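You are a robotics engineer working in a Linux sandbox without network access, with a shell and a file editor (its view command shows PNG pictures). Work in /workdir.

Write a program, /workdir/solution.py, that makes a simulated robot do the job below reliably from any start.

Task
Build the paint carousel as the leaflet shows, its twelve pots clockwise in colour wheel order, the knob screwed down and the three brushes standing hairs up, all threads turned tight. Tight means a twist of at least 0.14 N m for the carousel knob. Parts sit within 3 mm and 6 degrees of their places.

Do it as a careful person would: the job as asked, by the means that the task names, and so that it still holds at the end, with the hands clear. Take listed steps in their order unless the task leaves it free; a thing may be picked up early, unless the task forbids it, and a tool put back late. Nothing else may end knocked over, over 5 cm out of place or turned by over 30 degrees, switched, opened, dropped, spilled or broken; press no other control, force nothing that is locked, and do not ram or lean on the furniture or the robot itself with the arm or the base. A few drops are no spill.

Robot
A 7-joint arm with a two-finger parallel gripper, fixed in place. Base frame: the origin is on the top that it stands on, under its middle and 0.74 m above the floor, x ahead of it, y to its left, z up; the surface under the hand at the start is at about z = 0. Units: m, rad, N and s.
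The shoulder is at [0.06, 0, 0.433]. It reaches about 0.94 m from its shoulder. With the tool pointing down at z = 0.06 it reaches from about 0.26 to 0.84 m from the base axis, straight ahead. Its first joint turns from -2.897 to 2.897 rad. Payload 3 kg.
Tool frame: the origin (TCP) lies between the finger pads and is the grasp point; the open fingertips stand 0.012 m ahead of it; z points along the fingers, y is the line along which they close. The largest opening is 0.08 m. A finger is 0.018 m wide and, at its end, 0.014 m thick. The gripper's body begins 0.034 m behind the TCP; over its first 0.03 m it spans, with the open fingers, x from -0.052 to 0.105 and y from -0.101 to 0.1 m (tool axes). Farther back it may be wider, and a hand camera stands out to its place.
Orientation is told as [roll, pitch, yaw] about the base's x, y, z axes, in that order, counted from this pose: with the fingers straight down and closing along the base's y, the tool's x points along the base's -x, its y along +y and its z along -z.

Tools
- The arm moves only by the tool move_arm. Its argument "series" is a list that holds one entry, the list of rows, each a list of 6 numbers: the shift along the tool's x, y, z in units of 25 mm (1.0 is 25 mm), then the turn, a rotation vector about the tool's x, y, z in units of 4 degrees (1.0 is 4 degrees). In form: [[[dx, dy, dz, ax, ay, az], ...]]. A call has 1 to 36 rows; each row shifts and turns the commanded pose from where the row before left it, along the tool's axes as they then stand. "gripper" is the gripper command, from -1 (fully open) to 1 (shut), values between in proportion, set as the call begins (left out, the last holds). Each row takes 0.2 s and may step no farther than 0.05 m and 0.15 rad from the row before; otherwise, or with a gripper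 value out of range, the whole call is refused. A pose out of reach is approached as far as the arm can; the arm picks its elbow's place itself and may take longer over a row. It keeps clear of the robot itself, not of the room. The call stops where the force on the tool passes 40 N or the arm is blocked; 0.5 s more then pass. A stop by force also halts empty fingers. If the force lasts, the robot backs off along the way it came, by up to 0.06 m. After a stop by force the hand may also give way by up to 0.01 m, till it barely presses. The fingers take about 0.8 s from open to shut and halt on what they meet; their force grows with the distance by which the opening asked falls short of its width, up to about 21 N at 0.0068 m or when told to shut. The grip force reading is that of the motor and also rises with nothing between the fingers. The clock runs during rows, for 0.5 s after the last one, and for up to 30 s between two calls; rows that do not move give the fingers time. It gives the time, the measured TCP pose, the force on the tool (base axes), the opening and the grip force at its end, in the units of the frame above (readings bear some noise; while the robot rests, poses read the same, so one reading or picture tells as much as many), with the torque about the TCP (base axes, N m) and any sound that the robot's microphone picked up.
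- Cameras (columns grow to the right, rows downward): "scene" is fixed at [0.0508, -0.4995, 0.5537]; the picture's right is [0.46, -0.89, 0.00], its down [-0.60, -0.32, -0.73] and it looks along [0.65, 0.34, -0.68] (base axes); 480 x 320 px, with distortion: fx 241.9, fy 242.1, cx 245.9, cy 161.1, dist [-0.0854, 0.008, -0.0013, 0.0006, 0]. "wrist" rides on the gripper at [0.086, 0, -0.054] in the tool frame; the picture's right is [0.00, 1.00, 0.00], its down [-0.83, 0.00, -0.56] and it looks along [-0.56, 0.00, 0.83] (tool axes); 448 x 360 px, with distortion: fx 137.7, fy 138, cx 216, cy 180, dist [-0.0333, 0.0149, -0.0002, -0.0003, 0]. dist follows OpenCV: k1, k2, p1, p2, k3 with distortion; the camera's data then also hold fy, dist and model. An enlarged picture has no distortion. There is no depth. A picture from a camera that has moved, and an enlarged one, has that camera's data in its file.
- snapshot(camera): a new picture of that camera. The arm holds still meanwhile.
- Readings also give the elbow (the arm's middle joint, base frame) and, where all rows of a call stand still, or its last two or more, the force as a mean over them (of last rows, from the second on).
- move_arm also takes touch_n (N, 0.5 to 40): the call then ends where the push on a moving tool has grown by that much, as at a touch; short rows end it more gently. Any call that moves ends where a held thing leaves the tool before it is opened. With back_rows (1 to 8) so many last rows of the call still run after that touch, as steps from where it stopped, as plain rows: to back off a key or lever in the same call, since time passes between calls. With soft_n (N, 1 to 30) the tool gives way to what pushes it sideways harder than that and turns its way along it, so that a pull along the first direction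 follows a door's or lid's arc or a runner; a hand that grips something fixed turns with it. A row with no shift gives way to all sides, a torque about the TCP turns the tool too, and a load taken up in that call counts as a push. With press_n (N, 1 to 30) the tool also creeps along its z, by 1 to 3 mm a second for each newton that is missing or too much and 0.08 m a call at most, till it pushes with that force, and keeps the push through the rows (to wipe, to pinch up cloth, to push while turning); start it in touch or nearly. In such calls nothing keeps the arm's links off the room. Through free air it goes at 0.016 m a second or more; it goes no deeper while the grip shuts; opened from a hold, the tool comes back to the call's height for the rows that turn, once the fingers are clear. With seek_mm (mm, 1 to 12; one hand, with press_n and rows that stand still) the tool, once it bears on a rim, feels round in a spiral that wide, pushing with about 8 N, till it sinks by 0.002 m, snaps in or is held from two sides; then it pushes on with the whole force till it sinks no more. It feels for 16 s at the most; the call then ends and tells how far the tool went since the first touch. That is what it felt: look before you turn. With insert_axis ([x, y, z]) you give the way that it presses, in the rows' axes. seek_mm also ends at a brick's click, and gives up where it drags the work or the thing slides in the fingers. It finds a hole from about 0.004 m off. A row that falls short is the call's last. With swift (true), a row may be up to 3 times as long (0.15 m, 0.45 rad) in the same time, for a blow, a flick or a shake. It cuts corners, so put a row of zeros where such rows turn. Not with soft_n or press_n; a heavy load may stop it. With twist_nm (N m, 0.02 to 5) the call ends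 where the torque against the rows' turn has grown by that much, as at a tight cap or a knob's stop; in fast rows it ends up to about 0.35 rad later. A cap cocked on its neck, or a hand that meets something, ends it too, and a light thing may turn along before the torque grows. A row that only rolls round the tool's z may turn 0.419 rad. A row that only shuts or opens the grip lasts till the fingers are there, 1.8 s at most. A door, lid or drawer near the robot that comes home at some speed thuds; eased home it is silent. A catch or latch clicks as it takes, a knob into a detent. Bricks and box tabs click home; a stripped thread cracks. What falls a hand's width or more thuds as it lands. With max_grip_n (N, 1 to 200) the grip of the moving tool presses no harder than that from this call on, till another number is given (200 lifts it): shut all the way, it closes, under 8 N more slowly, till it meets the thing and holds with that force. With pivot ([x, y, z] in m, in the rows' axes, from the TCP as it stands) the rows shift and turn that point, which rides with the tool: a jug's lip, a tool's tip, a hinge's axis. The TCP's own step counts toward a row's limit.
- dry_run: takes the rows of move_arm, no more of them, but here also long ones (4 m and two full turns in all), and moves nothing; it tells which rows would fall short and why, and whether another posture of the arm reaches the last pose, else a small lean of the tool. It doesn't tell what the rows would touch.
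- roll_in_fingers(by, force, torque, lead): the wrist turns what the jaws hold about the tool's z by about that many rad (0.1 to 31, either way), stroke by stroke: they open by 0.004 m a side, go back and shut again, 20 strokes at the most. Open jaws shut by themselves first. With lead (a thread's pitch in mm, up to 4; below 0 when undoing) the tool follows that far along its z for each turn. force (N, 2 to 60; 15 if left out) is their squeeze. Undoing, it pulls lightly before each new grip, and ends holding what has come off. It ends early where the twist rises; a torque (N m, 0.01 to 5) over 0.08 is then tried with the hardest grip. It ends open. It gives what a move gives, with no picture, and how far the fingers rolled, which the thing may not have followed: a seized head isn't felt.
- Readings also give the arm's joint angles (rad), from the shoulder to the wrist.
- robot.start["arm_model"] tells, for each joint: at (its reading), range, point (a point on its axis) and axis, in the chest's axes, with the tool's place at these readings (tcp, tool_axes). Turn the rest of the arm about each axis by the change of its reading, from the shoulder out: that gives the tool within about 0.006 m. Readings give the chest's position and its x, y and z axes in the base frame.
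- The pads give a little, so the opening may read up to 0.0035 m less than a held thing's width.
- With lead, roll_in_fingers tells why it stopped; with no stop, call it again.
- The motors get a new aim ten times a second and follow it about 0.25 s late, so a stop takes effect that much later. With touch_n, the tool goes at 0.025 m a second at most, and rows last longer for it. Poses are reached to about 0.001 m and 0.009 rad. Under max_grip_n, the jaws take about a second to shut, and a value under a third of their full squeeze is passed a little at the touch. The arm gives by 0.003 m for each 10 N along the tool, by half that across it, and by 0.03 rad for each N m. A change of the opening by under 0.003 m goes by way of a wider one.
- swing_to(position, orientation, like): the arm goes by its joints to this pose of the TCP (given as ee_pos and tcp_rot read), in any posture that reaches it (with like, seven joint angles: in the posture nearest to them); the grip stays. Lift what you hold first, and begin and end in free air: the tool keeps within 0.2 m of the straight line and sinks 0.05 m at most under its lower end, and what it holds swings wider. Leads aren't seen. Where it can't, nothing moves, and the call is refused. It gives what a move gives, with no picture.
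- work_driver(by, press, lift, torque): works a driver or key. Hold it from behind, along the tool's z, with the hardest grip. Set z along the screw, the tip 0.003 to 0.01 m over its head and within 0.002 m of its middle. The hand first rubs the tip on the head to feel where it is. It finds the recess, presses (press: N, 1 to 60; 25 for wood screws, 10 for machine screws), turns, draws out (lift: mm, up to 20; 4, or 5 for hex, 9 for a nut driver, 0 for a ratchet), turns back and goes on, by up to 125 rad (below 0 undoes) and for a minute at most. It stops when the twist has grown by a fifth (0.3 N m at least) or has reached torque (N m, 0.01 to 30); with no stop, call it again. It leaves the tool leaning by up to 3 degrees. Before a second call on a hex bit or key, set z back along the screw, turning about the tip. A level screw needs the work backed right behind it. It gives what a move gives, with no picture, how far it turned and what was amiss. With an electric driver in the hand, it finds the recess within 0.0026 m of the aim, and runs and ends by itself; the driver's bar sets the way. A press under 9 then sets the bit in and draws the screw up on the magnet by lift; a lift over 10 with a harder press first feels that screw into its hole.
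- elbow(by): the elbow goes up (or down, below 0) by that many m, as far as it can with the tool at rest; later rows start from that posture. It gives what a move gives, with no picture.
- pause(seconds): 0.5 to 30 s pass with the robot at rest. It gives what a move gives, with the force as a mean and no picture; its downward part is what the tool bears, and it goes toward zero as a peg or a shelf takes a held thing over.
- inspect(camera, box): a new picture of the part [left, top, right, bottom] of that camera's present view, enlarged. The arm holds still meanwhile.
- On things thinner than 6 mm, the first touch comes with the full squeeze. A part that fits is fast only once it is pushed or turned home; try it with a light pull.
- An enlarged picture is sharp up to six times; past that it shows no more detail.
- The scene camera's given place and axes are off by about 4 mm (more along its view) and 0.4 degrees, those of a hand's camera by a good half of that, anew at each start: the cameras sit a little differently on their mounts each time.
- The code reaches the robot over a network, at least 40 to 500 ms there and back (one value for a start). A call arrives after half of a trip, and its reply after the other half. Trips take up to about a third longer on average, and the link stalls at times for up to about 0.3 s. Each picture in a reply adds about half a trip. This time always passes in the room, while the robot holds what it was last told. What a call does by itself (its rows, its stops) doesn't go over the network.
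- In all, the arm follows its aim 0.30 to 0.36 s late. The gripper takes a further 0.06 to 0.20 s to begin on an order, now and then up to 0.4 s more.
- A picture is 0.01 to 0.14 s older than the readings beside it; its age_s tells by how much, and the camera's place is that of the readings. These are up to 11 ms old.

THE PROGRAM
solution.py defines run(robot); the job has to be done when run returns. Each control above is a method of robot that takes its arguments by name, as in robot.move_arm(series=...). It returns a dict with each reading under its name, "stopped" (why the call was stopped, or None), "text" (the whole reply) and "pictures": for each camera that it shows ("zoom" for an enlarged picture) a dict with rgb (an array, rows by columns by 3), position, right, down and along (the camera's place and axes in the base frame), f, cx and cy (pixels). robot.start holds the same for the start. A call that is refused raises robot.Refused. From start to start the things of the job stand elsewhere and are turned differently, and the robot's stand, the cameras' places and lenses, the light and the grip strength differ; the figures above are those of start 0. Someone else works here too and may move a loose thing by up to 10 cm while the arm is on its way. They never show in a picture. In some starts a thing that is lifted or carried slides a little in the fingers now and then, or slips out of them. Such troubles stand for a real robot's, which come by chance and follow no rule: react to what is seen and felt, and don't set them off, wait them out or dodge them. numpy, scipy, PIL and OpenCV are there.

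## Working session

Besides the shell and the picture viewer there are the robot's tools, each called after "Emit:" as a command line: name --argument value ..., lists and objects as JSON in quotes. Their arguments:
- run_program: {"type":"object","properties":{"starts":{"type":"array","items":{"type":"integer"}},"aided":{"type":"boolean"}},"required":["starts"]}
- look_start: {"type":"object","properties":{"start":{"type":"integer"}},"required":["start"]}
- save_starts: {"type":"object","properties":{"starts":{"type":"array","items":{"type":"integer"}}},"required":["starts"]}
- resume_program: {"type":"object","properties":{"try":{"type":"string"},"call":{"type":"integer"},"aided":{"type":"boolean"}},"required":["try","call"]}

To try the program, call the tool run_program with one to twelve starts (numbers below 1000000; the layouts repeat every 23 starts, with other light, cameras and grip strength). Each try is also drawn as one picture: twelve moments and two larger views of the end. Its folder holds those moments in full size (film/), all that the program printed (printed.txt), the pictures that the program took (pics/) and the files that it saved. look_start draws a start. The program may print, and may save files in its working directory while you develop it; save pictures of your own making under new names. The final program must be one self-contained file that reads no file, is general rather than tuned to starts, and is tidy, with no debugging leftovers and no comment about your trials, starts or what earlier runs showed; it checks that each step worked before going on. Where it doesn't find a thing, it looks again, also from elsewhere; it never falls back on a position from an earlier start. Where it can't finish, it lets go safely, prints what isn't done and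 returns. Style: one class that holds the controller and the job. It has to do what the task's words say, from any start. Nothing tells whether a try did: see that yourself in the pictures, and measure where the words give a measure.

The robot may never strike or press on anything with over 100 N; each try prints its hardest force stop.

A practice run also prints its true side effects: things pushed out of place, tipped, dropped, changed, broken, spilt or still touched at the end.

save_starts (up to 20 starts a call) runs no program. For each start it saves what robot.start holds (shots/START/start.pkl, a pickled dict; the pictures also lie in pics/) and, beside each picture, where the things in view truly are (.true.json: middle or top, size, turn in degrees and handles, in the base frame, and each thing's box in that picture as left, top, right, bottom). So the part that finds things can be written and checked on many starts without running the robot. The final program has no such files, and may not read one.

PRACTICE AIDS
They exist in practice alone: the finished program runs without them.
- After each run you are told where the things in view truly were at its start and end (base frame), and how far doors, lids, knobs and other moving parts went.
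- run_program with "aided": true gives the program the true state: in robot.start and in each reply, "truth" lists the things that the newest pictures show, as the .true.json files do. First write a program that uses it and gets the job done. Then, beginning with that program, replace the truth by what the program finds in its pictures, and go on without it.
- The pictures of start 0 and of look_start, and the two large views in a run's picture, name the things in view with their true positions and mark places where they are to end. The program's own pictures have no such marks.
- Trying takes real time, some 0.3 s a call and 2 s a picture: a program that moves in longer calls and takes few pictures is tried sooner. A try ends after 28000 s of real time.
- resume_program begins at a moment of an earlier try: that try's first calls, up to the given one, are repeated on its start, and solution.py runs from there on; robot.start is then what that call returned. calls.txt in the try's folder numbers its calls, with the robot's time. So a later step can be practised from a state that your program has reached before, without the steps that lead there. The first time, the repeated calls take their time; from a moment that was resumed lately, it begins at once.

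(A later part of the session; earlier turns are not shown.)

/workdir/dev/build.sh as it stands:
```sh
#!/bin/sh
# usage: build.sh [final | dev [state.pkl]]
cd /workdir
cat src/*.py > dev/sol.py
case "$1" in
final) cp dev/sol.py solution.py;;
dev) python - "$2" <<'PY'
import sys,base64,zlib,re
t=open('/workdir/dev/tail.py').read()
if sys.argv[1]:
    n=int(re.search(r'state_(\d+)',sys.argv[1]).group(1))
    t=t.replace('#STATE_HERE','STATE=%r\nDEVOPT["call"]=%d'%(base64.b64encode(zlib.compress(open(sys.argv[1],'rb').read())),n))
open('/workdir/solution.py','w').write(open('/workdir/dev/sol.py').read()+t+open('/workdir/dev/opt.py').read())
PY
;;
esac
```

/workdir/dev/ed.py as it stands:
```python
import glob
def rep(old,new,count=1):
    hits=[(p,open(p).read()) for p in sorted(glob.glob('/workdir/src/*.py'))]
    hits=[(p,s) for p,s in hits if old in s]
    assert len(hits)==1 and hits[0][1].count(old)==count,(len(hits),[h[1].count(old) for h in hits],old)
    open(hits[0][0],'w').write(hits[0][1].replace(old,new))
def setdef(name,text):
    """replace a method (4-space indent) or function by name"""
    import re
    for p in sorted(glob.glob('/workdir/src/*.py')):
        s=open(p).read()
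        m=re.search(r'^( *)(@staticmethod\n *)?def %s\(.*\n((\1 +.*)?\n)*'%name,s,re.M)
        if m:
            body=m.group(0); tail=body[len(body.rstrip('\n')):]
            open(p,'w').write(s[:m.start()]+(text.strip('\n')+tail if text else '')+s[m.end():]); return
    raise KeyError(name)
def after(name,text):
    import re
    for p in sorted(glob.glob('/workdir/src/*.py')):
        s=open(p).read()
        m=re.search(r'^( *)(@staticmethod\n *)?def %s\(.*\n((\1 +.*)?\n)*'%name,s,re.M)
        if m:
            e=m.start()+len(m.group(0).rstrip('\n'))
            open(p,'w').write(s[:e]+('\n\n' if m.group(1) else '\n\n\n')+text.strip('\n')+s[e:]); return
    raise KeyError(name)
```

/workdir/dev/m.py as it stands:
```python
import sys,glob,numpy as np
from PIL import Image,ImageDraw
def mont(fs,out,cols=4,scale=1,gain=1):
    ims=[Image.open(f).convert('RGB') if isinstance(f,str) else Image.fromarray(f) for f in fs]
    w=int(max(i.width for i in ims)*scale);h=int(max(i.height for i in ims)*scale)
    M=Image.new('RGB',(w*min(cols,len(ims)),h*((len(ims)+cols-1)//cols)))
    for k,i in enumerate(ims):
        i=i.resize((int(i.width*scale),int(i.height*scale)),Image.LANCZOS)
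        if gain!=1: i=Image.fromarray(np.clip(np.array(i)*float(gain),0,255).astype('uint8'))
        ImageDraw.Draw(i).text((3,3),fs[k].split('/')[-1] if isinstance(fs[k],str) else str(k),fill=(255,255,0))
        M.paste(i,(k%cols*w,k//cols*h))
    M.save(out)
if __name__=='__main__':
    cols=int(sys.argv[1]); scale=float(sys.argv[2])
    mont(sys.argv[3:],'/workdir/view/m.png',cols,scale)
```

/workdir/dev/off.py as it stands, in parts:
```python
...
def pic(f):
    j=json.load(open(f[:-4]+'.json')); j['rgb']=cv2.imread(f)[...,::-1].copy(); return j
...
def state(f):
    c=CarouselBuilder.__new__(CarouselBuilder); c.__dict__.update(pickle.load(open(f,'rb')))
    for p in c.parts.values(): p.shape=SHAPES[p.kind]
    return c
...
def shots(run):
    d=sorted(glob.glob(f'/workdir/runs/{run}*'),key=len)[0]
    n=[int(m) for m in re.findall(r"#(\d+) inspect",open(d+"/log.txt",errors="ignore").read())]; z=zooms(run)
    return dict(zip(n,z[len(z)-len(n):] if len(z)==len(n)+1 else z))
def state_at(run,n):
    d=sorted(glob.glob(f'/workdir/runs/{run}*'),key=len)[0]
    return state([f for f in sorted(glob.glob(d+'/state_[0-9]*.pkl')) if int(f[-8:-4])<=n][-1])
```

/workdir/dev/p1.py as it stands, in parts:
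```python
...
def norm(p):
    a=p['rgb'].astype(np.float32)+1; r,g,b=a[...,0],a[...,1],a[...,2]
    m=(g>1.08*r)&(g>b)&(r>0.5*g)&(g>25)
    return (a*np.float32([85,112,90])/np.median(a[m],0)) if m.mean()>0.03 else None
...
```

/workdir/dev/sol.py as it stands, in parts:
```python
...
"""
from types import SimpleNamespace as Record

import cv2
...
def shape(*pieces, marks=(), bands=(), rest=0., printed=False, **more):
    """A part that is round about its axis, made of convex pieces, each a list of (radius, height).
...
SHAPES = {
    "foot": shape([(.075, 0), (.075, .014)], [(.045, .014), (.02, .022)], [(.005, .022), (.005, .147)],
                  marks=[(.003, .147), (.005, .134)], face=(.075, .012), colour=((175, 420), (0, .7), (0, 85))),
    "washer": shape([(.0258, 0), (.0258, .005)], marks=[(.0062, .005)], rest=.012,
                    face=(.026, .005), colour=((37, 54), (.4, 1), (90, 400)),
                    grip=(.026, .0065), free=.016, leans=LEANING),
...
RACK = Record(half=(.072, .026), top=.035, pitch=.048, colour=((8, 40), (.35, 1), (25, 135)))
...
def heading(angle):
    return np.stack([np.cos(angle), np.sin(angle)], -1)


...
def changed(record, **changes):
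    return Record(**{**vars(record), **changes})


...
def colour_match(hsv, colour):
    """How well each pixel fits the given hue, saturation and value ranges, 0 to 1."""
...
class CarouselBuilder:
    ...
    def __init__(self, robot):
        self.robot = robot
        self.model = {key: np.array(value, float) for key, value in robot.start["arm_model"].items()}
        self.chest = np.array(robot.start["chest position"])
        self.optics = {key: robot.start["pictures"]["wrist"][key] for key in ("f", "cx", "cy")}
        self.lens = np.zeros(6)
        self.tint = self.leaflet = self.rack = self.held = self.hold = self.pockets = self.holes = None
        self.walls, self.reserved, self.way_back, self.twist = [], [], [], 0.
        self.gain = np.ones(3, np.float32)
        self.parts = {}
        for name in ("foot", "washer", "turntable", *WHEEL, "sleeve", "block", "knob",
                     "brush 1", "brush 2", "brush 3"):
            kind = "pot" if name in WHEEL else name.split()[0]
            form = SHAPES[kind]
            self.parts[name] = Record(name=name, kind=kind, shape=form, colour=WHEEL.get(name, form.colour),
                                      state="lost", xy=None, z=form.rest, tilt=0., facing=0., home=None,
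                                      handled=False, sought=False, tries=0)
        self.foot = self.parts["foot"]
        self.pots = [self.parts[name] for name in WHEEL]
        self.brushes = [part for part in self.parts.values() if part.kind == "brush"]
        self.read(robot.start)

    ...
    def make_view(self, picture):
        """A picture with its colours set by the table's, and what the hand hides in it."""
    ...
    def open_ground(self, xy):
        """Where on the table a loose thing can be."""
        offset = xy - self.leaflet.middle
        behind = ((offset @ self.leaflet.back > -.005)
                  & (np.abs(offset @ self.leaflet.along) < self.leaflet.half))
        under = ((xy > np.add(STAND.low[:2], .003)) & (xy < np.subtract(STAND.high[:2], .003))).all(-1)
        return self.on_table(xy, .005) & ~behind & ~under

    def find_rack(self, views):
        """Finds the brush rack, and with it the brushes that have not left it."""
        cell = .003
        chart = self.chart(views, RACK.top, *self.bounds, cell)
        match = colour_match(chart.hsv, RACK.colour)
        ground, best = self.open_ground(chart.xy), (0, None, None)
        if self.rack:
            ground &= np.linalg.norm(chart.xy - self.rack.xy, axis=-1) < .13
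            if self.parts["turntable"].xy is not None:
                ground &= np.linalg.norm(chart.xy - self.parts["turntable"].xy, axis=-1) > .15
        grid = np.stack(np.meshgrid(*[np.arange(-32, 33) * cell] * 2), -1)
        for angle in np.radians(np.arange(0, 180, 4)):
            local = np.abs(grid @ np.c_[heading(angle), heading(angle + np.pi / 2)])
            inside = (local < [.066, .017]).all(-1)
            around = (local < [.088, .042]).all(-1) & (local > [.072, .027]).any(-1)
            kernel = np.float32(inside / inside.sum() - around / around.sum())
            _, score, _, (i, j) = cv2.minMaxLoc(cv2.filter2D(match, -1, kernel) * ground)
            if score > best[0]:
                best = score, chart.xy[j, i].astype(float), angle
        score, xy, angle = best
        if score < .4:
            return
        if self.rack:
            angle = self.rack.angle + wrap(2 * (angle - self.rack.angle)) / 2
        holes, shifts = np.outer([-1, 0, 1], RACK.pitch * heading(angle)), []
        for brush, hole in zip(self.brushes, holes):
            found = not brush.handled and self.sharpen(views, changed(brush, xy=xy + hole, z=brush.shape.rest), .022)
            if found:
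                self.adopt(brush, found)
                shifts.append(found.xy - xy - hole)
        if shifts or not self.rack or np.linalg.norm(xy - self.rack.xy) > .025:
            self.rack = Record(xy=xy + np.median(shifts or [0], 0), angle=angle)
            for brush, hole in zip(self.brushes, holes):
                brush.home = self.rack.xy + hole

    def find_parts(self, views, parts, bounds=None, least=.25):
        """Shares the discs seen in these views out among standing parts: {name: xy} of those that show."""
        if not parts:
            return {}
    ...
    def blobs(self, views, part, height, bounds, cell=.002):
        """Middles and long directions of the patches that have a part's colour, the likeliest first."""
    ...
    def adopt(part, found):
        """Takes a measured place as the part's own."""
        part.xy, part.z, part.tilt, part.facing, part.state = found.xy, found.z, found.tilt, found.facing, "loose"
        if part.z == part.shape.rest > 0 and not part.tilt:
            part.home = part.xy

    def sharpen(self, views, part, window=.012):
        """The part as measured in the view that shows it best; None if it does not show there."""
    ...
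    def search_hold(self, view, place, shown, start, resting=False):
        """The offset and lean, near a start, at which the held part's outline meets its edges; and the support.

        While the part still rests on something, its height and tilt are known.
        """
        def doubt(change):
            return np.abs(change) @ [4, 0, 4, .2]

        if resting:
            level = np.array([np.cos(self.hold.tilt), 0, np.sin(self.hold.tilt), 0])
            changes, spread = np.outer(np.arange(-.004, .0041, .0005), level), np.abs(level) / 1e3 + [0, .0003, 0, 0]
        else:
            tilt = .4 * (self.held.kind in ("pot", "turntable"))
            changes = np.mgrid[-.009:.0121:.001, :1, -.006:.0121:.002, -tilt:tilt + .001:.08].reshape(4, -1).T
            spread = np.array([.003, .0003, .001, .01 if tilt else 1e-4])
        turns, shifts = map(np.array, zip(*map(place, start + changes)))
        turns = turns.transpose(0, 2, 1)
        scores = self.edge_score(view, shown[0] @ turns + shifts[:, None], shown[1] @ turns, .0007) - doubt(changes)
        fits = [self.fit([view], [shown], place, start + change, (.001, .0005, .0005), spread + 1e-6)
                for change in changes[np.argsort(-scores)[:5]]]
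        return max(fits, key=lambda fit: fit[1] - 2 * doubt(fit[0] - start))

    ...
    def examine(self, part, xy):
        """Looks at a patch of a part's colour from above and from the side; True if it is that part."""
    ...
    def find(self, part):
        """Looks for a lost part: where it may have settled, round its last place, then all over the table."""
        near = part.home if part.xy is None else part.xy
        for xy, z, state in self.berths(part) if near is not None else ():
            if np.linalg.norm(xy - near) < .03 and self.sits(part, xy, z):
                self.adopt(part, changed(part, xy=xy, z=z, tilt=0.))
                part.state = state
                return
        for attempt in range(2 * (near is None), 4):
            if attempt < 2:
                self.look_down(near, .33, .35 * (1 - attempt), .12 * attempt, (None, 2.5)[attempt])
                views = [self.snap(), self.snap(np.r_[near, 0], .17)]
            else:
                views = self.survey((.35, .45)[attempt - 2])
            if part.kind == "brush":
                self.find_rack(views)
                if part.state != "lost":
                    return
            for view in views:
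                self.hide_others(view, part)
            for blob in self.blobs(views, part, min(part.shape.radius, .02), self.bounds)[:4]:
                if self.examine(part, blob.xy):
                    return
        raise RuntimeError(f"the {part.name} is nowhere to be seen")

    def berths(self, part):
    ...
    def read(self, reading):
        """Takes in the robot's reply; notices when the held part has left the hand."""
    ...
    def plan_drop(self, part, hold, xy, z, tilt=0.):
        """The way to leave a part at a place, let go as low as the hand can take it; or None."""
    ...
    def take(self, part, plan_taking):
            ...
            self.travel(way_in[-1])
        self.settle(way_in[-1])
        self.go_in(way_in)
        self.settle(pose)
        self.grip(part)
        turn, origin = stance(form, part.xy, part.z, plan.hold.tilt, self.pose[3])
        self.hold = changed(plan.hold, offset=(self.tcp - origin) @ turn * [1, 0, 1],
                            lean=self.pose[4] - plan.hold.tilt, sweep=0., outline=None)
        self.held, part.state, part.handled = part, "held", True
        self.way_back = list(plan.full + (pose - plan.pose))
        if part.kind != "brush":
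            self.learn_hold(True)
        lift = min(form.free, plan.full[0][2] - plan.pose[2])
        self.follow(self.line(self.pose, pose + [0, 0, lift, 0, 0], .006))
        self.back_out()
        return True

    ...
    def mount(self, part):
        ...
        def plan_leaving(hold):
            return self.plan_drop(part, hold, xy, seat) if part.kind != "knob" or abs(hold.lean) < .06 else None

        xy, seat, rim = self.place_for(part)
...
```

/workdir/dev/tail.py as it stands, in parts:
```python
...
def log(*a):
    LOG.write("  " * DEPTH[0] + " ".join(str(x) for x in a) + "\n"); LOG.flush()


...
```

View /workdir/view/m.png

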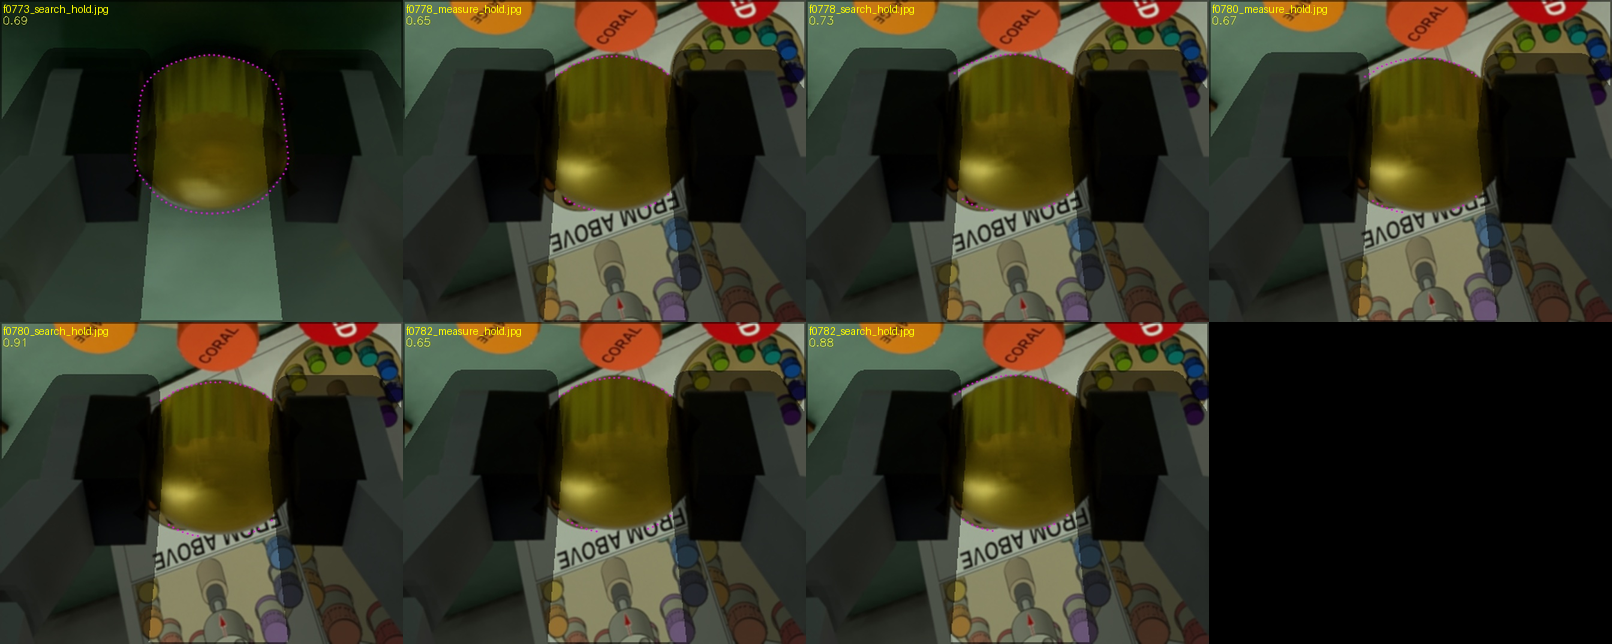

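```bash
cd /workdir/dev; python - <<'E'
from ed import *
rep('''            return np.abs(change) @ [4, 0, 4, .2]
''','''            return np.abs(change) @ [4, 60, 4, .2] + 40 * np.maximum(-change[..., 2], 0) * (not resting)
''')
rep('''        While the part still rests on something, its height and tilt are known.
''','''        While the part still rests on something, its height and tilt are known; once lifted, it tends to sink.
''')
rep('''            return self.plan_drop(part, hold, xy, seat) if part.kind != "knob" or abs(hold.lean) < .06 else None
''','''            if part.kind != "knob":
                return self.plan_drop(part, hold, xy, seat)
            return self.plan_drop(part, hold, xy, seat + .003) if abs(hold.lean) < .06 else None
''')
rep('''handled=False, sought=False''','''sought=False''')
rep('''self.held, part.state, part.handled = part, "held", True''','''self.held, part.state = part, "held"''')
setdef('find_rack','''
    def find_rack(self, views):
        """Finds the brush rack, if all of it shows, and the brushes that stand in it."""
        cell = .003
        chart = self.chart(views, RACK.top, *self.bounds, cell)
        match, unseen = colour_match(chart.hsv, RACK.colour), np.float32(~chart.seen)
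        ground, best = self.open_ground(chart.xy), (0, None, None)
        if self.rack:
            ground &= np.linalg.norm(chart.xy - self.rack.xy, axis=-1) < .13
            if self.parts["turntable"].xy is not None:
                ground &= np.linalg.norm(chart.xy - self.parts["turntable"].xy, axis=-1) > .15
        grid = np.stack(np.meshgrid(*[np.arange(-32, 33) * cell] * 2), -1)
        for angle in np.radians(np.arange(0, 180, 4)):
            local = np.abs(grid @ np.c_[heading(angle), heading(angle + np.pi / 2)])
            inside = (local < [.066, .017]).all(-1)
            around = (local < [.088, .042]).all(-1) & (local > [.072, .027]).any(-1)
            response = cv2.filter2D(match, -1, np.float32(inside / inside.sum() - around / around.sum()))
            whole = cv2.filter2D(unseen, -1, np.float32(inside | around)) < .5
            _, score, _, (i, j) = cv2.minMaxLoc(response * ground * whole)
            if score > best[0]:
                best = score, chart.xy[j, i].astype(float), angle
        score, xy, angle = best
        if score < .55:
            return
        holes = np.outer([-1, 0, 1], RACK.pitch * heading(angle))
        upright = changed(self.brushes[0], z=SHAPES["brush"].rest, tilt=0.)
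        found = [self.sharpen(views, changed(upright, xy=xy + hole), .022) for hole in holes]
        shifts = [brush.xy - xy - hole for brush, hole in zip(found, holes) if brush]
        self.rack = Record(xy=xy + np.median(shifts or [0], 0), angle=angle)
        racked = [brush for brush in self.brushes if brush.state == "loose" and brush.z == upright.z]
        racked += [brush for brush in self.brushes if brush.state == "lost"]
        for brush, k in zip(racked, sorted(range(3), key=lambda k: found[k] is None)):
            brush.home = self.rack.xy + holes[k]
            if found[k]:
                self.adopt(brush, found[k])
            elif brush.state == "loose":
                brush.state, brush.xy = "lost", brush.home
''')
rep('''            for blob in self.blobs(views, part, min(part.shape.radius, .02), self.bounds)[:4]:
                if self.examine(part, blob.xy):
                    return
''','''            for blob in self.blobs(views, part, min(part.shape.radius, .02), self.bounds)[:4]:
                with suppress(RuntimeError):
                    if self.examine(part, blob.xy):
                        return
''')
rep('''from types import SimpleNamespace as Record
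''','''from contextlib import suppress
from types import SimpleNamespace as Record
''')
E
sh build.sh; cat > a44.py <<'E'
from off import *
import re,os
# re-run every find_rack call of a batch offline
for d in sorted(glob.glob('/workdir/runs/03[68]_start*')):
    run=os.path.basename(d); L=open(d+'/log.txt',errors='ignore').read().split('\n'); s=shots(run); ns=[]; cnt=0
    later=state(sorted(glob.glob(d+'/state_0*.pkl'))[2]) if len(glob.glob(d+'/state_0*.pkl'))>2 else None
    for l in L:
        m=re.search(r'#(\d+) inspect',l)
        if m: ns.append(int(m.group(1)))
        if '> survey' in l: ns=[]
        if '< survey' in l: sv=list(ns)
        if '> find_rack' in l:
            cnt+=1
            if cnt==1 or cnt>7: continue
            two='view,view' in l; use=ns[-2:] if two else sv
            c=state_at(run,ns[-1])
            if c.rack is None or not hasattr(c,'bounds'):
                c=later; c.rack=None
                for p in c.parts.values(): p.state,p.xy='lost',None
            c.opening=.026 if two else .08
            views=[c.make_view(pic(s[n])) for n in use]
            mx=[]; ml=cv2.minMaxLoc
            def spy(a): r=ml(a); mx.append(r[1]); return r
            cv2.minMaxLoc=spy; old=c.rack; c.find_rack(views); cv2.minMaxLoc=ml
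            print(run[-3:],ns[-1],len(use),'%.2f'%max(mx),None if old is None else old.xy,None if c.rack is old else c.rack.xy,[b.state[:3]+str(np.round(b.xy,3) if b.xy is not None else '') for b in c.brushes])
E
python a44.py
```

```text
115 36 15 0.92 [ 0.4666 -0.2356] [ 0.4667 -0.2358] ['loo[ 0.426 -0.261]', 'loo[ 0.467 -0.236]', 'loo[ 0.508 -0.211]']
115 625 2 0.00 [ 0.4666 -0.2356] None ['los[0.688 0.344]', 'loo[ 0.467 -0.236]', 'loo[ 0.508 -0.211]']
115 693 2 0.00 [0.476 0.606] None ['los[0.688 0.344]', 'loo[ 0.467 -0.236]', 'loo[ 0.508 -0.211]']
115 761 2 0.00 [0.476 0.606] None ['los[0.688 0.344]', 'loo[ 0.467 -0.236]', 'loo[ 0.508 -0.211]']
115 878 2 0.96 [ 0.4678 -0.2356] [ 0.467  -0.2365] ['mou[0.564 0.041]', 'mou[0.594 0.026]', 'loo[ 0.508 -0.211]']
115 928 2 0.00 [ 0.4678 -0.2356] None ['mou[0.564 0.04 ]', 'mou[0.594 0.025]', 'los[0.688 0.344]']
116 41 18 0.92 [0.5006 0.1017] [0.5008 0.1017] ['loo[0.503 0.054]', 'loo[0.501 0.102]', 'loo[0.499 0.15 ]']
116 708 2 -0.00 [0.5006 0.1017] None ['los[0.04  0.408]', 'loo[0.501 0.102]', 'loo[0.499 0.15 ]']
116 823 2 0.25 [0.447 0.448] None ['mou[0.322 0.495]', 'los[0.04  0.408]', 'loo[0.499 0.15 ]']
116 939 2 0.00 [0.447 0.448] None ['mou[0.322 0.495]', 'mou[0.354 0.506]', 'los[0.04  0.408]']
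118 41 18 0.92 [0.4725 0.0451] [0.4726 0.0452] ['loo[ 0.471 -0.003]', 'loo[0.473 0.045]', 'loo[0.474 0.093]']
119 39 18 0.97 [ 0.1388 -0.4422] [ 0.1388 -0.4423] ['loo[ 0.091 -0.447]', 'loo[ 0.139 -0.442]', 'loo[ 0.187 -0.438]']
121 40 18 0.90 [ 0.357  -0.1717] [ 0.357  -0.1717] ['loo[ 0.323 -0.204]', 'loo[ 0.357 -0.172]', 'loo[ 0.391 -0.139]']
122 39 18 0.94 [ 0.4074 -0.1082] [ 0.4074 -0.1082] ['loo[ 0.379 -0.147]', 'loo[ 0.407 -0.108]', 'loo[ 0.436 -0.07 ]']
122 875 2 0.00 [ 0.4074 -0.1082] None ['mou[0.553 0.104]', 'los[0.656 0.396]', 'loo[ 0.436 -0.07 ]']
126 37 15 0.91 [0.4484 0.1053] [0.4484 0.1052] ['loo[0.458 0.058]', 'loo[0.448 0.105]', 'loo[0.439 0.152]']
127 38 18 0.94 [ 0.3283 -0.3154] [ 0.3283 -0.3153] ['loo[ 0.287 -0.339]', 'loo[ 0.328 -0.315]', 'loo[ 0.37  -0.292]']
127 670 2 0.00 [ 0.3283 -0.3154] None ['los[0.632 0.296]', 'loo[ 0.328 -0.315]', 'loo[ 0.37  -0.292]']
127 698 2 0.44 [0.186 0.316] None ['los[0.62  0.314]', 'loo[ 0.328 -0.315]', 'loo[ 0.37  -0.292]']
127 806 2 0.34 [0.186 0.316] None ['mou[0.5   0.018]', 'los[0.692 0.256]', 'loo[ 0.37  -0.292]']
129 39 15 0.93 [ 0.4147 -0.2682] [ 0.4149 -0.2684] ['loo[ 0.379 -0.301]', 'loo[ 0.415 -0.268]', 'loo[ 0.45  -0.236]']
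129 670 2 0.00 [ 0.4147 -0.2682] None ['los[0.664 0.344]', 'loo[ 0.415 -0.268]', 'loo[ 0.45  -0.236]']
129 815 2 0.69 [0.331 0.465] [0.274 0.399] ['mou[0.533 0.067]', 'mou[0.532 0.034]', 'los[0.684 0.324]']
131 43 18 0.87 [0.4039 0.1285] [0.4039 0.1284] ['loo[0.408 0.081]', 'loo[0.404 0.128]', 'loo[0.4   0.176]']
131 749 2 -0.00 [0.4039 0.1285] None ['los[0.088 0.672]', 'loo[0.404 0.128]', 'loo[0.4   0.176]']
131 860 2 -0.00 [-0.145  0.224] None ['mou[0.309 0.479]', 'los[0.088 0.672]', 'loo[0.4   0.176]']
131 930 2 0.10 [0.4189 0.4661] None ['mou[0.308 0.479]', 'mou[0.331 0.456]', 'los[0.395 0.508]']
131 934 2 0.91 [0.405  0.1416] [0.4041 0.1651] ['mou[0.308 0.479]', 'mou[0.331 0.456]', 'loo[0.403 0.189]']
131 1011 2 -0.00 [0.405  0.1416] None ['mou[0.308 0.479]', 'mou[0.331 0.456]', 'los[0.128 0.712]']
132 41 18 0.94 [0.4548 0.1176] [0.4549 0.1177] ['loo[0.458 0.07 ]', 'loo[0.455 0.118]', 'loo[0.452 0.165]']
132 632 2 -0.00 [0.4548 0.1176] None ['los[0.04  0.608]', 'loo[0.455 0.118]', 'loo[0.452 0.166]']
132 718 2 0.17 [0.3777 0.3828] None ['los[0.12  0.668]', 'loo[0.455 0.118]', 'loo[0.341 0.414]']
132 825 2 0.15 [0.3777 0.3828] None ['mou[0.262 0.405]', 'mou[0.289 0.386]', 'los[0.341 0.414]']
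132 828 2 0.73 [0.4549 0.1345] [0.4548 0.1346] ['mou[0.262 0.405]', 'mou[0.289 0.386]', 'loo[0.453 0.183]']
132 908 2 0.00 [0.4549 0.1345] None ['mou[0.263 0.405]', 'mou[0.29  0.386]', 'los[0.14  0.688]']
134 37 15 0.93 [0.5862 0.4567] [0.5864 0.4567] ['loo[0.633 0.452]', 'loo[0.586 0.457]', 'loo[0.539 0.461]']
134 793 2 0.68 [0.5862 0.4567] [0.5637 0.4124] ['los[0.364 0.04 ]', 'loo[0.516 0.412]', 'los[0.564 0.412]']
117 39 15 0.95 [0.6185 0.4575] [0.6187 0.4577] ['loo[0.667 0.451]', 'loo[0.618 0.457]', 'loo[0.571 0.464]']
118 41 18 0.91 [0.4724 0.0452] [0.4724 0.0452] ['loo[ 0.471 -0.003]', 'loo[0.472 0.045]', 'loo[0.473 0.093]']
119 39 18 0.97 [ 0.1392 -0.4425] [ 0.1392 -0.4426] ['loo[ 0.091 -0.448]', 'loo[ 0.139 -0.443]', 'loo[ 0.187 -0.438]']
120 33 15 0.93 [0.5935 0.4638] [0.5937 0.4639] ['loo[0.641 0.459]', 'loo[0.594 0.464]', 'loo[0.546 0.469]']
120 688 2 0.34 [0.5935 0.4638] None ['los[0.58 0.2 ]', 'loo[0.593 0.464]', 'loo[0.546 0.469]']
120 751 2 0.03 [0.5457 0.4692] None ['los[0.58 0.2 ]', 'loo[0.546 0.469]', 'loo[0.546 0.469]']
121 40 18 0.89 [ 0.3573 -0.1723] [ 0.3574 -0.1723] ['loo[ 0.323 -0.205]', 'loo[ 0.358 -0.172]', 'loo[ 0.392 -0.14 ]']
121 652 2 0.00 [ 0.3573 -0.1723] None ['los[0.584 0.416]', 'loo[ 0.358 -0.172]', 'loo[ 0.392 -0.139]']
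121 724 2 0.00 [ 0.3573 -0.1723] None ['los[0.644 0.396]', 'loo[ 0.358 -0.172]', 'loo[ 0.392 -0.139]']
121 779 2 0.02 [ 0.3573 -0.1723] None ['los[0.644 0.396]', 'loo[ 0.358 -0.172]', 'loo[ 0.392 -0.139]']
121 852 2 0.00 [ 0.425 -0.081] None ['los[0.644 0.396]', 'loo[ 0.358 -0.172]', 'loo[ 0.392 -0.139]']
123 40 18 0.95 [0.4862 0.1103] [0.4864 0.1104] ['loo[0.479 0.063]', 'loo[0.486 0.111]', 'loo[0.494 0.158]']
124 34 15 0.92 [0.5928 0.4617] [0.593 0.462] ['loo[0.545 0.461]', 'loo[0.593 0.462]', 'loo[0.641 0.464]']
124 893 2 0.00 [0.5928 0.4617] None ['los[0.266 0.333]', 'loo[0.592 0.462]', 'loo[0.641 0.463]']
124 898 2 0.00 [0.5928 0.4617] None ['los[0.266 0.333]', 'loo[0.592 0.462]', 'loo[0.641 0.463]']
124 923 15 0.93 [0.5928 0.4617] [0.5838 0.4569] ['los[0.266 0.333]', 'loo[0.632 0.457]', 'los[0.536 0.457]']
124 950 15 0.95 [0.5928 0.4617] [0.5926 0.4624] ['los[0.266 0.333]', 'loo[0.593 0.462]', 'loo[0.64  0.463]']
124 965 2 0.62 [0.5926 0.4625] [0.532 0.45 ] ['los[0.266 0.333]', 'los[0.484 0.443]', 'los[0.532 0.45 ]']
125 41 18 0.94 [0.4761 0.0859] [0.4762 0.086 ] ['loo[0.476 0.038]', 'loo[0.476 0.086]', 'loo[0.476 0.134]']
126 38 15 0.91 [0.4482 0.1053] [0.4482 0.1053] ['loo[0.458 0.059]', 'loo[0.448 0.105]', 'loo[0.438 0.153]']
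128 62 15 0.94 [0.6075 0.4457] [0.6078 0.4437] ['loo[0.652 0.424]', 'loo[0.608 0.444]', 'loo[0.563 0.46 ]']
128 78 15 0.92 [0.6079 0.4469] [0.6079 0.4471] ['loo[0.653 0.429]', 'loo[0.607 0.447]', 'loo[0.563 0.464]']
130 40 18 0.96 [0.4732 0.0599] [0.4733 0.0599] ['loo[0.473 0.012]', 'loo[0.473 0.06 ]', 'loo[0.473 0.108]']
131 43 18 0.87 [0.4041 0.1283] [0.4041 0.1283] ['loo[0.408 0.081]', 'loo[0.404 0.128]', 'loo[0.401 0.176]']
131 765 2 0.21 [0.4041 0.1283] None ['los[0.128 0.712]', 'loo[0.404 0.128]', 'loo[0.4   0.176]']
131 841 2 0.21 [0.392 0.197] None ['los[0.128 0.712]', 'loo[0.404 0.128]', 'loo[0.4   0.176]']
```

```bash
cd /workdir; wc -l src/*.py; cat dev/build.sh; cat dev/opt.py; cat src/10_head.py src/20_geometry.py
```

```text
    96 src/10_head.py
   204 src/20_geometry.py
    31 src/25_class.py
   102 src/27_arm.py
   200 src/30_sight.py
   482 src/40_measure.py
   156 src/45_search.py
   355 src/50_move.py
   367 src/60_job.py
  1993 total
#!/bin/sh
# usage: build.sh [final | dev [state.pkl]]
cd /workdir
cat src/*.py > dev/sol.py
case "$1" in
final) cp dev/sol.py solution.py;;
dev) python - "$2" <<'PY'
import sys,base64,zlib,re
t=open('/workdir/dev/tail.py').read()
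if sys.argv[1]:
    n=int(re.search(r'state_(\d+)',sys.argv[1]).group(1))
    t=t.replace('#STATE_HERE','STATE=%r\nDEVOPT["call"]=%d'%(base64.b64encode(zlib.compress(open(sys.argv[1],'rb').read())),n))
open('/workdir/solution.py','w').write(open('/workdir/dev/sol.py').read()+t+open('/workdir/dev/opt.py').read())
PY
;;
esac
"""Builds the paint carousel from its loose parts, as its leaflet shows.

The wrist camera maps the table and measures each part; a small planner picks
the hand's turn and lean for each grip so that hand and arm stay clear of
everything else.  A pose is [x, y, z, yaw, lean]: the jaws always close along a
level line, and a positive lean lifts the camera's side of the hand.
"""
from contextlib import suppress
from types import SimpleNamespace as Record

import cv2
import numpy as np
from scipy.optimize import least_squares, linear_sum_assignment
from scipy.spatial.transform import Rotation

# ---------------------------------------------------------------- the parts

# Colours are ranges of hue, saturation and value, with the table scaled to TABLE_RGB.
WHEEL = {"red": ((-2, 5), (.45, 1), (100, 300)), "coral": ((13, 19), (.45, 1), (115, 340)),
         "orange": ((30, 38), (.5, 1), (120, 340)), "amber": ((45, 53), (.55, 1), (115, 320)),
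         "yellow": ((57, 71), (.5, 1), (125, 350)), "lime": ((79, 86), (.55, 1), (115, 320)),
         "green": ((131, 141), (.5, 1), (75, 210)), "teal": ((172, 181), (.5, 1), (85, 260)),
         "blue": ((211, 219), (.5, 1), (110, 320)), "indigo": ((226, 243), (.28, 1), (45, 160)),
         "violet": ((263, 274), (.38, 1), (90, 270)), "magenta": ((321, 330), (.45, 1), (105, 300))}
TABLE_RGB = np.float32([85, 112, 90])

UPRIGHT = (0, .25, -.25, .45, -.45, .12, -.12, .35, -.35, .58, .72, -.55, .85, 1.0)
LEANING = (.72, .85, .45, .25, 0, -.25, -.45)


def shape(*pieces, marks=(), bands=(), rest=0., printed=False, **more):
    """A part that is round about its axis, made of convex pieces, each a list of (radius, height).

    marks, bands: circles that show on its end faces and round its side; rest: its underside's height
    in store; printed: its top bears letters or holes; face: (radius, height) of the disc seen from
    above; grip: (radius, height) where the jaws take hold; free: the lift that takes it off what it
    stands on; leans: the hand's, best first.
    """
    solids = [(max(piece)[0], piece[0][1], piece[-1][1]) for piece in pieces]
    return Record(pieces=pieces, solids=solids, radius=max(solids)[0], height=solids[-1][2],
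                  marks=marks, bands=bands, rest=rest, printed=printed, **more)


SHAPES = {
    "foot": shape([(.075, 0), (.075, .014)], [(.045, .014), (.02, .022)], [(.005, .022), (.005, .147)],
                  marks=[(.003, .147), (.005, .134)], face=(.075, .012), colour=((175, 420), (0, .7), (0, 85))),
    "washer": shape([(.0258, 0), (.0258, .005)], marks=[(.0062, .005)], rest=.012,
                    face=(.026, .005), colour=((37, 54), (.4, 1), (90, 400)),
                    grip=(.026, .0065), free=.016, leans=LEANING),
    "turntable": shape([(.126, 0), (.126, .013)], [(.018, .013), (.018, .048)],
                       marks=[(.018, .048), (.0057, .048)],
                       face=(.126, .013), colour=((30, 56), (.25, .65), (85, 400)),
                       grip=(.018, .036), free=.006, leans=LEANING),
    "pot": shape([(.0138, 0), (.0164, .0023), (.0166, .0345)], [(.0171, .0345), (.0171, .0439), (.0161, .046)],
                 printed=True, face=(.017, .046), colour=None, grip=(.017, .038), free=.008, leans=UPRIGHT),
    "sleeve": shape([(.0119, 0), (.0119, .0195), (.0115, .02)],
                    face=(.012, .02), colour=((0, 360), (0, .6), (0, 60)),
                    grip=(.012, .016), free=.008, leans=LEANING),
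    "block": shape([(.02887, 0), (.02887, .04)], printed=True,
                   face=(.029, .04), colour=((0, 360), (0, .2), (140, 400)),
                   grip=(.029, .03), free=.008, leans=LEANING),
    "knob": shape([(.0072, 0), (.0072, .0044)],
                  [(.0119, .0044), (.0119, .015), (.0096, .0179), (.0047, .0202)], marks=[(.0072, 0)],
                  face=(.012, .015), colour=((38, 58), (.55, 1), (60, 400)),
                  grip=(.012, .0155), free=.008, leans=UPRIGHT),
    "brush": shape([(.0025, 0), (.0042, .0025), (.0048, .006), (.0053, .065), (.005, .1038)],
                   [(.0052, .1038), (.0052, .131)], [(.0051, .131), (.0063, .147), (.0055, .1495), (.004, .15)],
                   bands=[(.0052, .1038), (.0052, .131)], rest=.005,
                   face=(.006, .15), colour=((28, 55), (.2, .65), (85, 400)),
                   grip=(.0052, .121), free=.04, leans=(-.72, -.55, -.85, -.45, -.35, -.25, 0, .25, .45, -1.0)),
}
HANDLE = Record(length=.1038, colour=((190, 220), (.5, 1), (25, 200)))
RACK = Record(half=(.072, .026), top=.035, pitch=.048, colour=((8, 40), (.35, 1), (25, 135)))
PEG = Record(radius=.016, top=.019)
LEAFLET = Record(width=.424, run=.15, top=.268, depth=.19, thick=.006, prop=.12)
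POST = Record(top=.147, shoulder=.134, lead_mm=1.25, tight=.14)
POCKETS = Record(ring=.1, radius=.0174, rim=.04, floor=.031)
BRUSH_HOLES = Record(ring=.0195, radius=.0068, rim=.135, floor=.1)
# Height of each part's underside on the finished post.
SEATS = {"washer": .022, "turntable": .027, "sleeve": .075, "block": .095, "knob": .136}

# ---------------------------------------------------------------- the robot

TOOL_DOWN = np.diag([-1., 1., -1.])
CAMERA = np.array([.086, 0, -.054])
CAMERA_AXES = np.array([[0, 1, 0], [-.8267, 0, -.5625], [-.5625, 0, .8267]])
WAIST = np.array([.06, 0.])
STAND = Record(low=(-.195, -.128, .072), high=(.147, .217, .101))
STAND_COLUMNS = [(.06, 0, .09, .1, .55), (-.02, 0, .1, .1, .2), (-.16, .17, .04, .1, 1.2),
                 (0, .03, .11, 0, .1)]
# Balls that cover the forearm: back from the wrist, aside along its axis, radius.
FOREARM = [(0, -.015, .052), (0, .03, .054), (0, .08, .054), (.06, .09, .04), (.11, .08, .038),
           (.16, .05, .05), (.21, .01, .062), (.29, 0, .07)]
JAW_SPAN = .08
MIN_GAP = .003
MAX_TRIES = 12


# ---------------------------------------------------------------- geometry

def wrap(angle):
    return (angle + np.pi) % (2 * np.pi) - np.pi


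def heading(angle):
    return np.stack([np.cos(angle), np.sin(angle)], -1)


def bearing(xy):
    """Direction of a place as seen from the arm's first joint."""
    return np.arctan2(xy[..., 1] - WAIST[1], xy[..., 0] - WAIST[0])


def tool_axes(yaw, lean):
    """The tool's axes as columns; works on arrays too."""
    cy, sy, cl, sl = np.broadcast_arrays(np.cos(yaw), np.sin(yaw), np.cos(lean), np.sin(lean))
    rows = [[-cy * cl, -sy, -cy * sl], [-sy * cl, cy, -sy * sl], [sl, 0 * sl, -cl]]
    return np.stack([np.stack(row, -1) for row in rows], -2)


def circle(centre, radius, angles):
    return np.asarray(centre) + np.c_[radius * heading(angles), 0 * angles]


def turn_z(angle):
    return Rotation.from_rotvec([0, 0, angle]).as_matrix()


def stance(form, xy, z, tilt=0., facing=0.):
    """Turn and shift of a part with its middle over xy, its lowest point at z and its top tilted toward facing."""
    turn = Rotation.from_euler("yz", [tilt, facing]).as_matrix()
    lowest = min(height * np.cos(tilt) - radius * abs(np.sin(tilt))
                 for piece in form.pieces for radius, height in piece)
    return turn, np.r_[xy - turn[:2, 2] * form.height / 2, z - lowest]


def part_frame(part):
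    return stance(part.shape, part.xy, part.z, part.tilt, part.facing)


def skin(form):
    """Points on a part's surface, in its own frame."""
    return np.vstack([circle([0, 0, z], radius, np.linspace(0, 2 * np.pi, int(8 + 500 * radius), endpoint=False))
                      for radius, z0, z1 in form.solids for z in np.linspace(z0, z1, int(2 + 60 * (z1 - z0)))])


def grip_poses(form, hold, xy, z, yaws):
    """The hand's poses, one for each yaw, when it holds a part that is at this place.

    A hold has the TCP's offset in the part's frame, the hand's lean at which the part is upright,
    the tilt that the part has, or is to have, toward the hand's yaw, and how far the closing jaws
    are to sweep the part along their line.
    """
    turn, shift = stance(form, np.zeros(2), z, hold.tilt)
    ahead, aside, height = shift + turn @ hold.offset + [0, hold.sweep, 0]
    yaws = np.atleast_1d(yaws)
    return np.c_[xy + ahead * heading(yaws) + aside * heading(yaws + np.pi / 2),
                 height + 0 * yaws, yaws, hold.lean + hold.tilt + 0 * yaws]


def changed(record, **changes):
    return Record(**{**vars(record), **changes})


def box_skin(low, high, step=.012):
    """Points on the faces of a box."""
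    grid = np.meshgrid(*[np.linspace(a, b, max(2, int(np.ceil((b - a) / step)) + 1))
                         for a, b in zip(low, high)])
    points = np.stack(grid, -1).reshape(-1, 3)
    return points[(np.isclose(points, low) | np.isclose(points, high)).any(1)]


def box_planes(centre, angle, half, bottom, top):
    """An upright box as rows (normal, offset); inside, normal . p - offset < 0."""
    planes = [[0, 0, 1, top], [0, 0, -1, -bottom]]
    for k in range(4):
        normal = heading(angle + k * np.pi / 2)
        planes.append([*normal, 0, normal @ centre + half[k % 2]])
    return np.array(planes, float)


def leaflet_blocks(sheet):
    """The leaflet's leaning board, the prop behind it and the plate under it, as rows of planes."""
    slope = np.r_[-sheet.back * LEAFLET.top, LEAFLET.run] / np.hypot(LEAFLET.top, LEAFLET.run)
    face = np.r_[slope, slope[:2] @ sheet.middle]
    board, prop, plate = (
        box_planes(sheet.middle + sheet.back * LEAFLET.depth / 2, np.arctan2(*sheet.back[::-1]),
                   (LEAFLET.depth / 2, half), 0, top)
        for half, top in ((sheet.half, LEAFLET.top), (LEAFLET.prop, LEAFLET.top), (sheet.half, LEAFLET.thick)))
    return [np.vstack([board, face, -face + [0, 0, 0, LEAFLET.thick]]), np.vstack([prop, face]), plate]


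def finger_points(opening):
    one = np.array([[x, opening / 2 + y, z] for z, thick in ((.012, .014), (0, .016), (-.011, .018),
                                                            (-.022, .024), (-.034, .028))
                    for x in (-.0095, 0, .0095) for y in (0, thick)])
    return np.vstack([one, one * [1, -1, 1]])


def hand_points():
    """The skin of the hand without its fingers, in the tool frame."""
    body = box_skin((-.02, -.102, -.105), (.02, .102, -.034))
    body[:, 0] *= 1 + (-.034 - body[:, 2]) * 7.5
    camera = box_skin((-.0135,) * 3, (.0135,) * 3, .014) @ CAMERA_AXES + [.0925, 0, -.062]
    stalk = np.vstack([np.linspace([.033, y, -.084], [.078, y, -.063], 6) for y in (-.006, .006)])
    flange = [circle([0, 0, z], .046, np.arange(16) * np.pi / 8) for z in (-.103, -.125, -.15)]
    return np.vstack([body, camera, stalk, *flange,
                      box_skin((-.052, -.018, -.082), (-.03, .018, -.039)),
                      box_skin((-.032, -.092, -.142), (.032, -.04, -.1), .03),
                      box_skin((-.007, .04, -.127), (.007, .106, -.1), .03)])


HAND = hand_points()


# ---------------------------------------------------------------- pictures

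def colour_match(hsv, colour):
    """How well each pixel fits the given hue, saturation and value ranges, 0 to 1."""
    (h0, h1), (s0, s1), (v0, v1) = colour
    hue = np.abs((hsv[..., 0] - (h0 + h1) / 2 + 180) % 360 - 180) - (h1 - h0) / 2
    if s0 == 0:
        hue = np.minimum(hue, (hsv[..., 1] - .12) * 140)
    saturation = np.maximum(s0 - hsv[..., 1], hsv[..., 1] - s1)
    value = np.maximum(v0 - hsv[..., 2], hsv[..., 2] - v1)
    return (np.clip(1 - hue / 14, 0, 1) * np.clip(1 - saturation / .12, 0, 1)
            * np.clip(1 - value / 25, 0, 1)).astype(np.float32)


def is_table(rgb):
    red, green, blue = np.moveaxis(np.log(rgb), -1, 0)
    return (green - red > .14) & (2 * green - red - blue > .36) & (green > np.log(40))


def disc_response(match, radius, cell):
    """High where a disc of this radius matches and the ring around it does not."""
    reach = int(np.ceil((radius * 1.1 + .011) / cell))
    distance = np.hypot(*np.mgrid[-reach:reach + 1, -reach:reach + 1]) * cell
    inside = distance <= radius - .001
    ring = (distance >= radius * 1.1 + .002) & (distance <= radius * 1.1 + .011)
    return cv2.filter2D(match, -1, np.float32(inside / inside.sum() - ring / ring.sum()))


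def peaks(response, count, spacing):
    """The (column, row) of the highest separate peaks."""
    response, found = response.copy(), []
    for _ in range(count):
        found.append(cv2.minMaxLoc(response)[3])
        cv2.circle(response, found[-1], int(spacing), -1., -1)
    return found


def outline(form, eye):
    """Points and tangents of a part's edges as they show from eye, all in the part's own frame.

    The long sides of a slender part get few points, as they tell little about where it ends.
    """
    ahead = np.array([0, 0, form.height / 2]) - eye
    across = np.linalg.svd(ahead[None])[2][1:]

    def flat(points):
        return np.float32((points - eye) @ across.T / ((points - eye) @ ahead)[:, None])

    hulls, edges = [], []
    for piece in form.pieces:
        rings = np.vstack([circle([0, 0, z], radius, np.arange(96) * np.pi / 48) for radius, z in piece])
        hulls.append(rings[cv2.convexHull(flat(rings), returnPoints=False)[:, 0]])
    loops = [np.vstack([hull, hull[:1]]) for hull in hulls]
    sparse = min(1., 4 * form.radius / form.height)
    lengths = [np.r_[0, np.cumsum(np.linalg.norm(np.diff(flat(loop), axis=0), axis=1)
                                  * np.where(np.abs(np.diff(loop[:, 2])) > .01, sparse, 1))] for loop in loops]
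    spacing = max(length[-1] for length in lengths) / 96
    for loop, length, hull in zip(loops, lengths, hulls):
        stations = np.arange(spacing / 2, length[-1], spacing)
        points = np.stack([np.interp(stations, length, column) for column in loop.T], 1)
        tangents = np.diff(loop, axis=0)[np.searchsorted(length, stations) - 1]
        shown = np.ones(len(points), bool)
        for other in [flat(other) for other in hulls if other is not hull]:
            shown &= np.array([cv2.pointPolygonTest(other, point, False) < 0 for point in flat(points).tolist()], bool)
        edges.append((points[shown], tangents[shown] / np.linalg.norm(tangents[shown], axis=1, keepdims=True)))
    edges += [ring_outline([[0, 0, z]], radius) for radius, z in form.marks
              if (eye[2] - z) * np.sign(z - 1e-4) > .4 * np.linalg.norm(ahead)]
    for radius, z in form.bands:
        points, tangents = ring_outline([[0, 0, z]], radius)
        shown = points[:, :2] @ eye[:2] > .15 * radius * np.linalg.norm(ahead)
        edges.append((points[shown], tangents[shown]))
    return joined(*edges)


def ring_outline(centres, radius):
    """Points and tangents of level circles about these centres."""
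    angles = np.arange(32) * np.pi / 16
    return (np.vstack([circle(centre, radius, angles) for centre in centres]),
            np.tile(circle([0, 0, 0], 1, angles + np.pi / 2), (len(centres), 1)))


def joined(*outlines):
    return tuple(np.vstack(column) for column in zip(*outlines))
```

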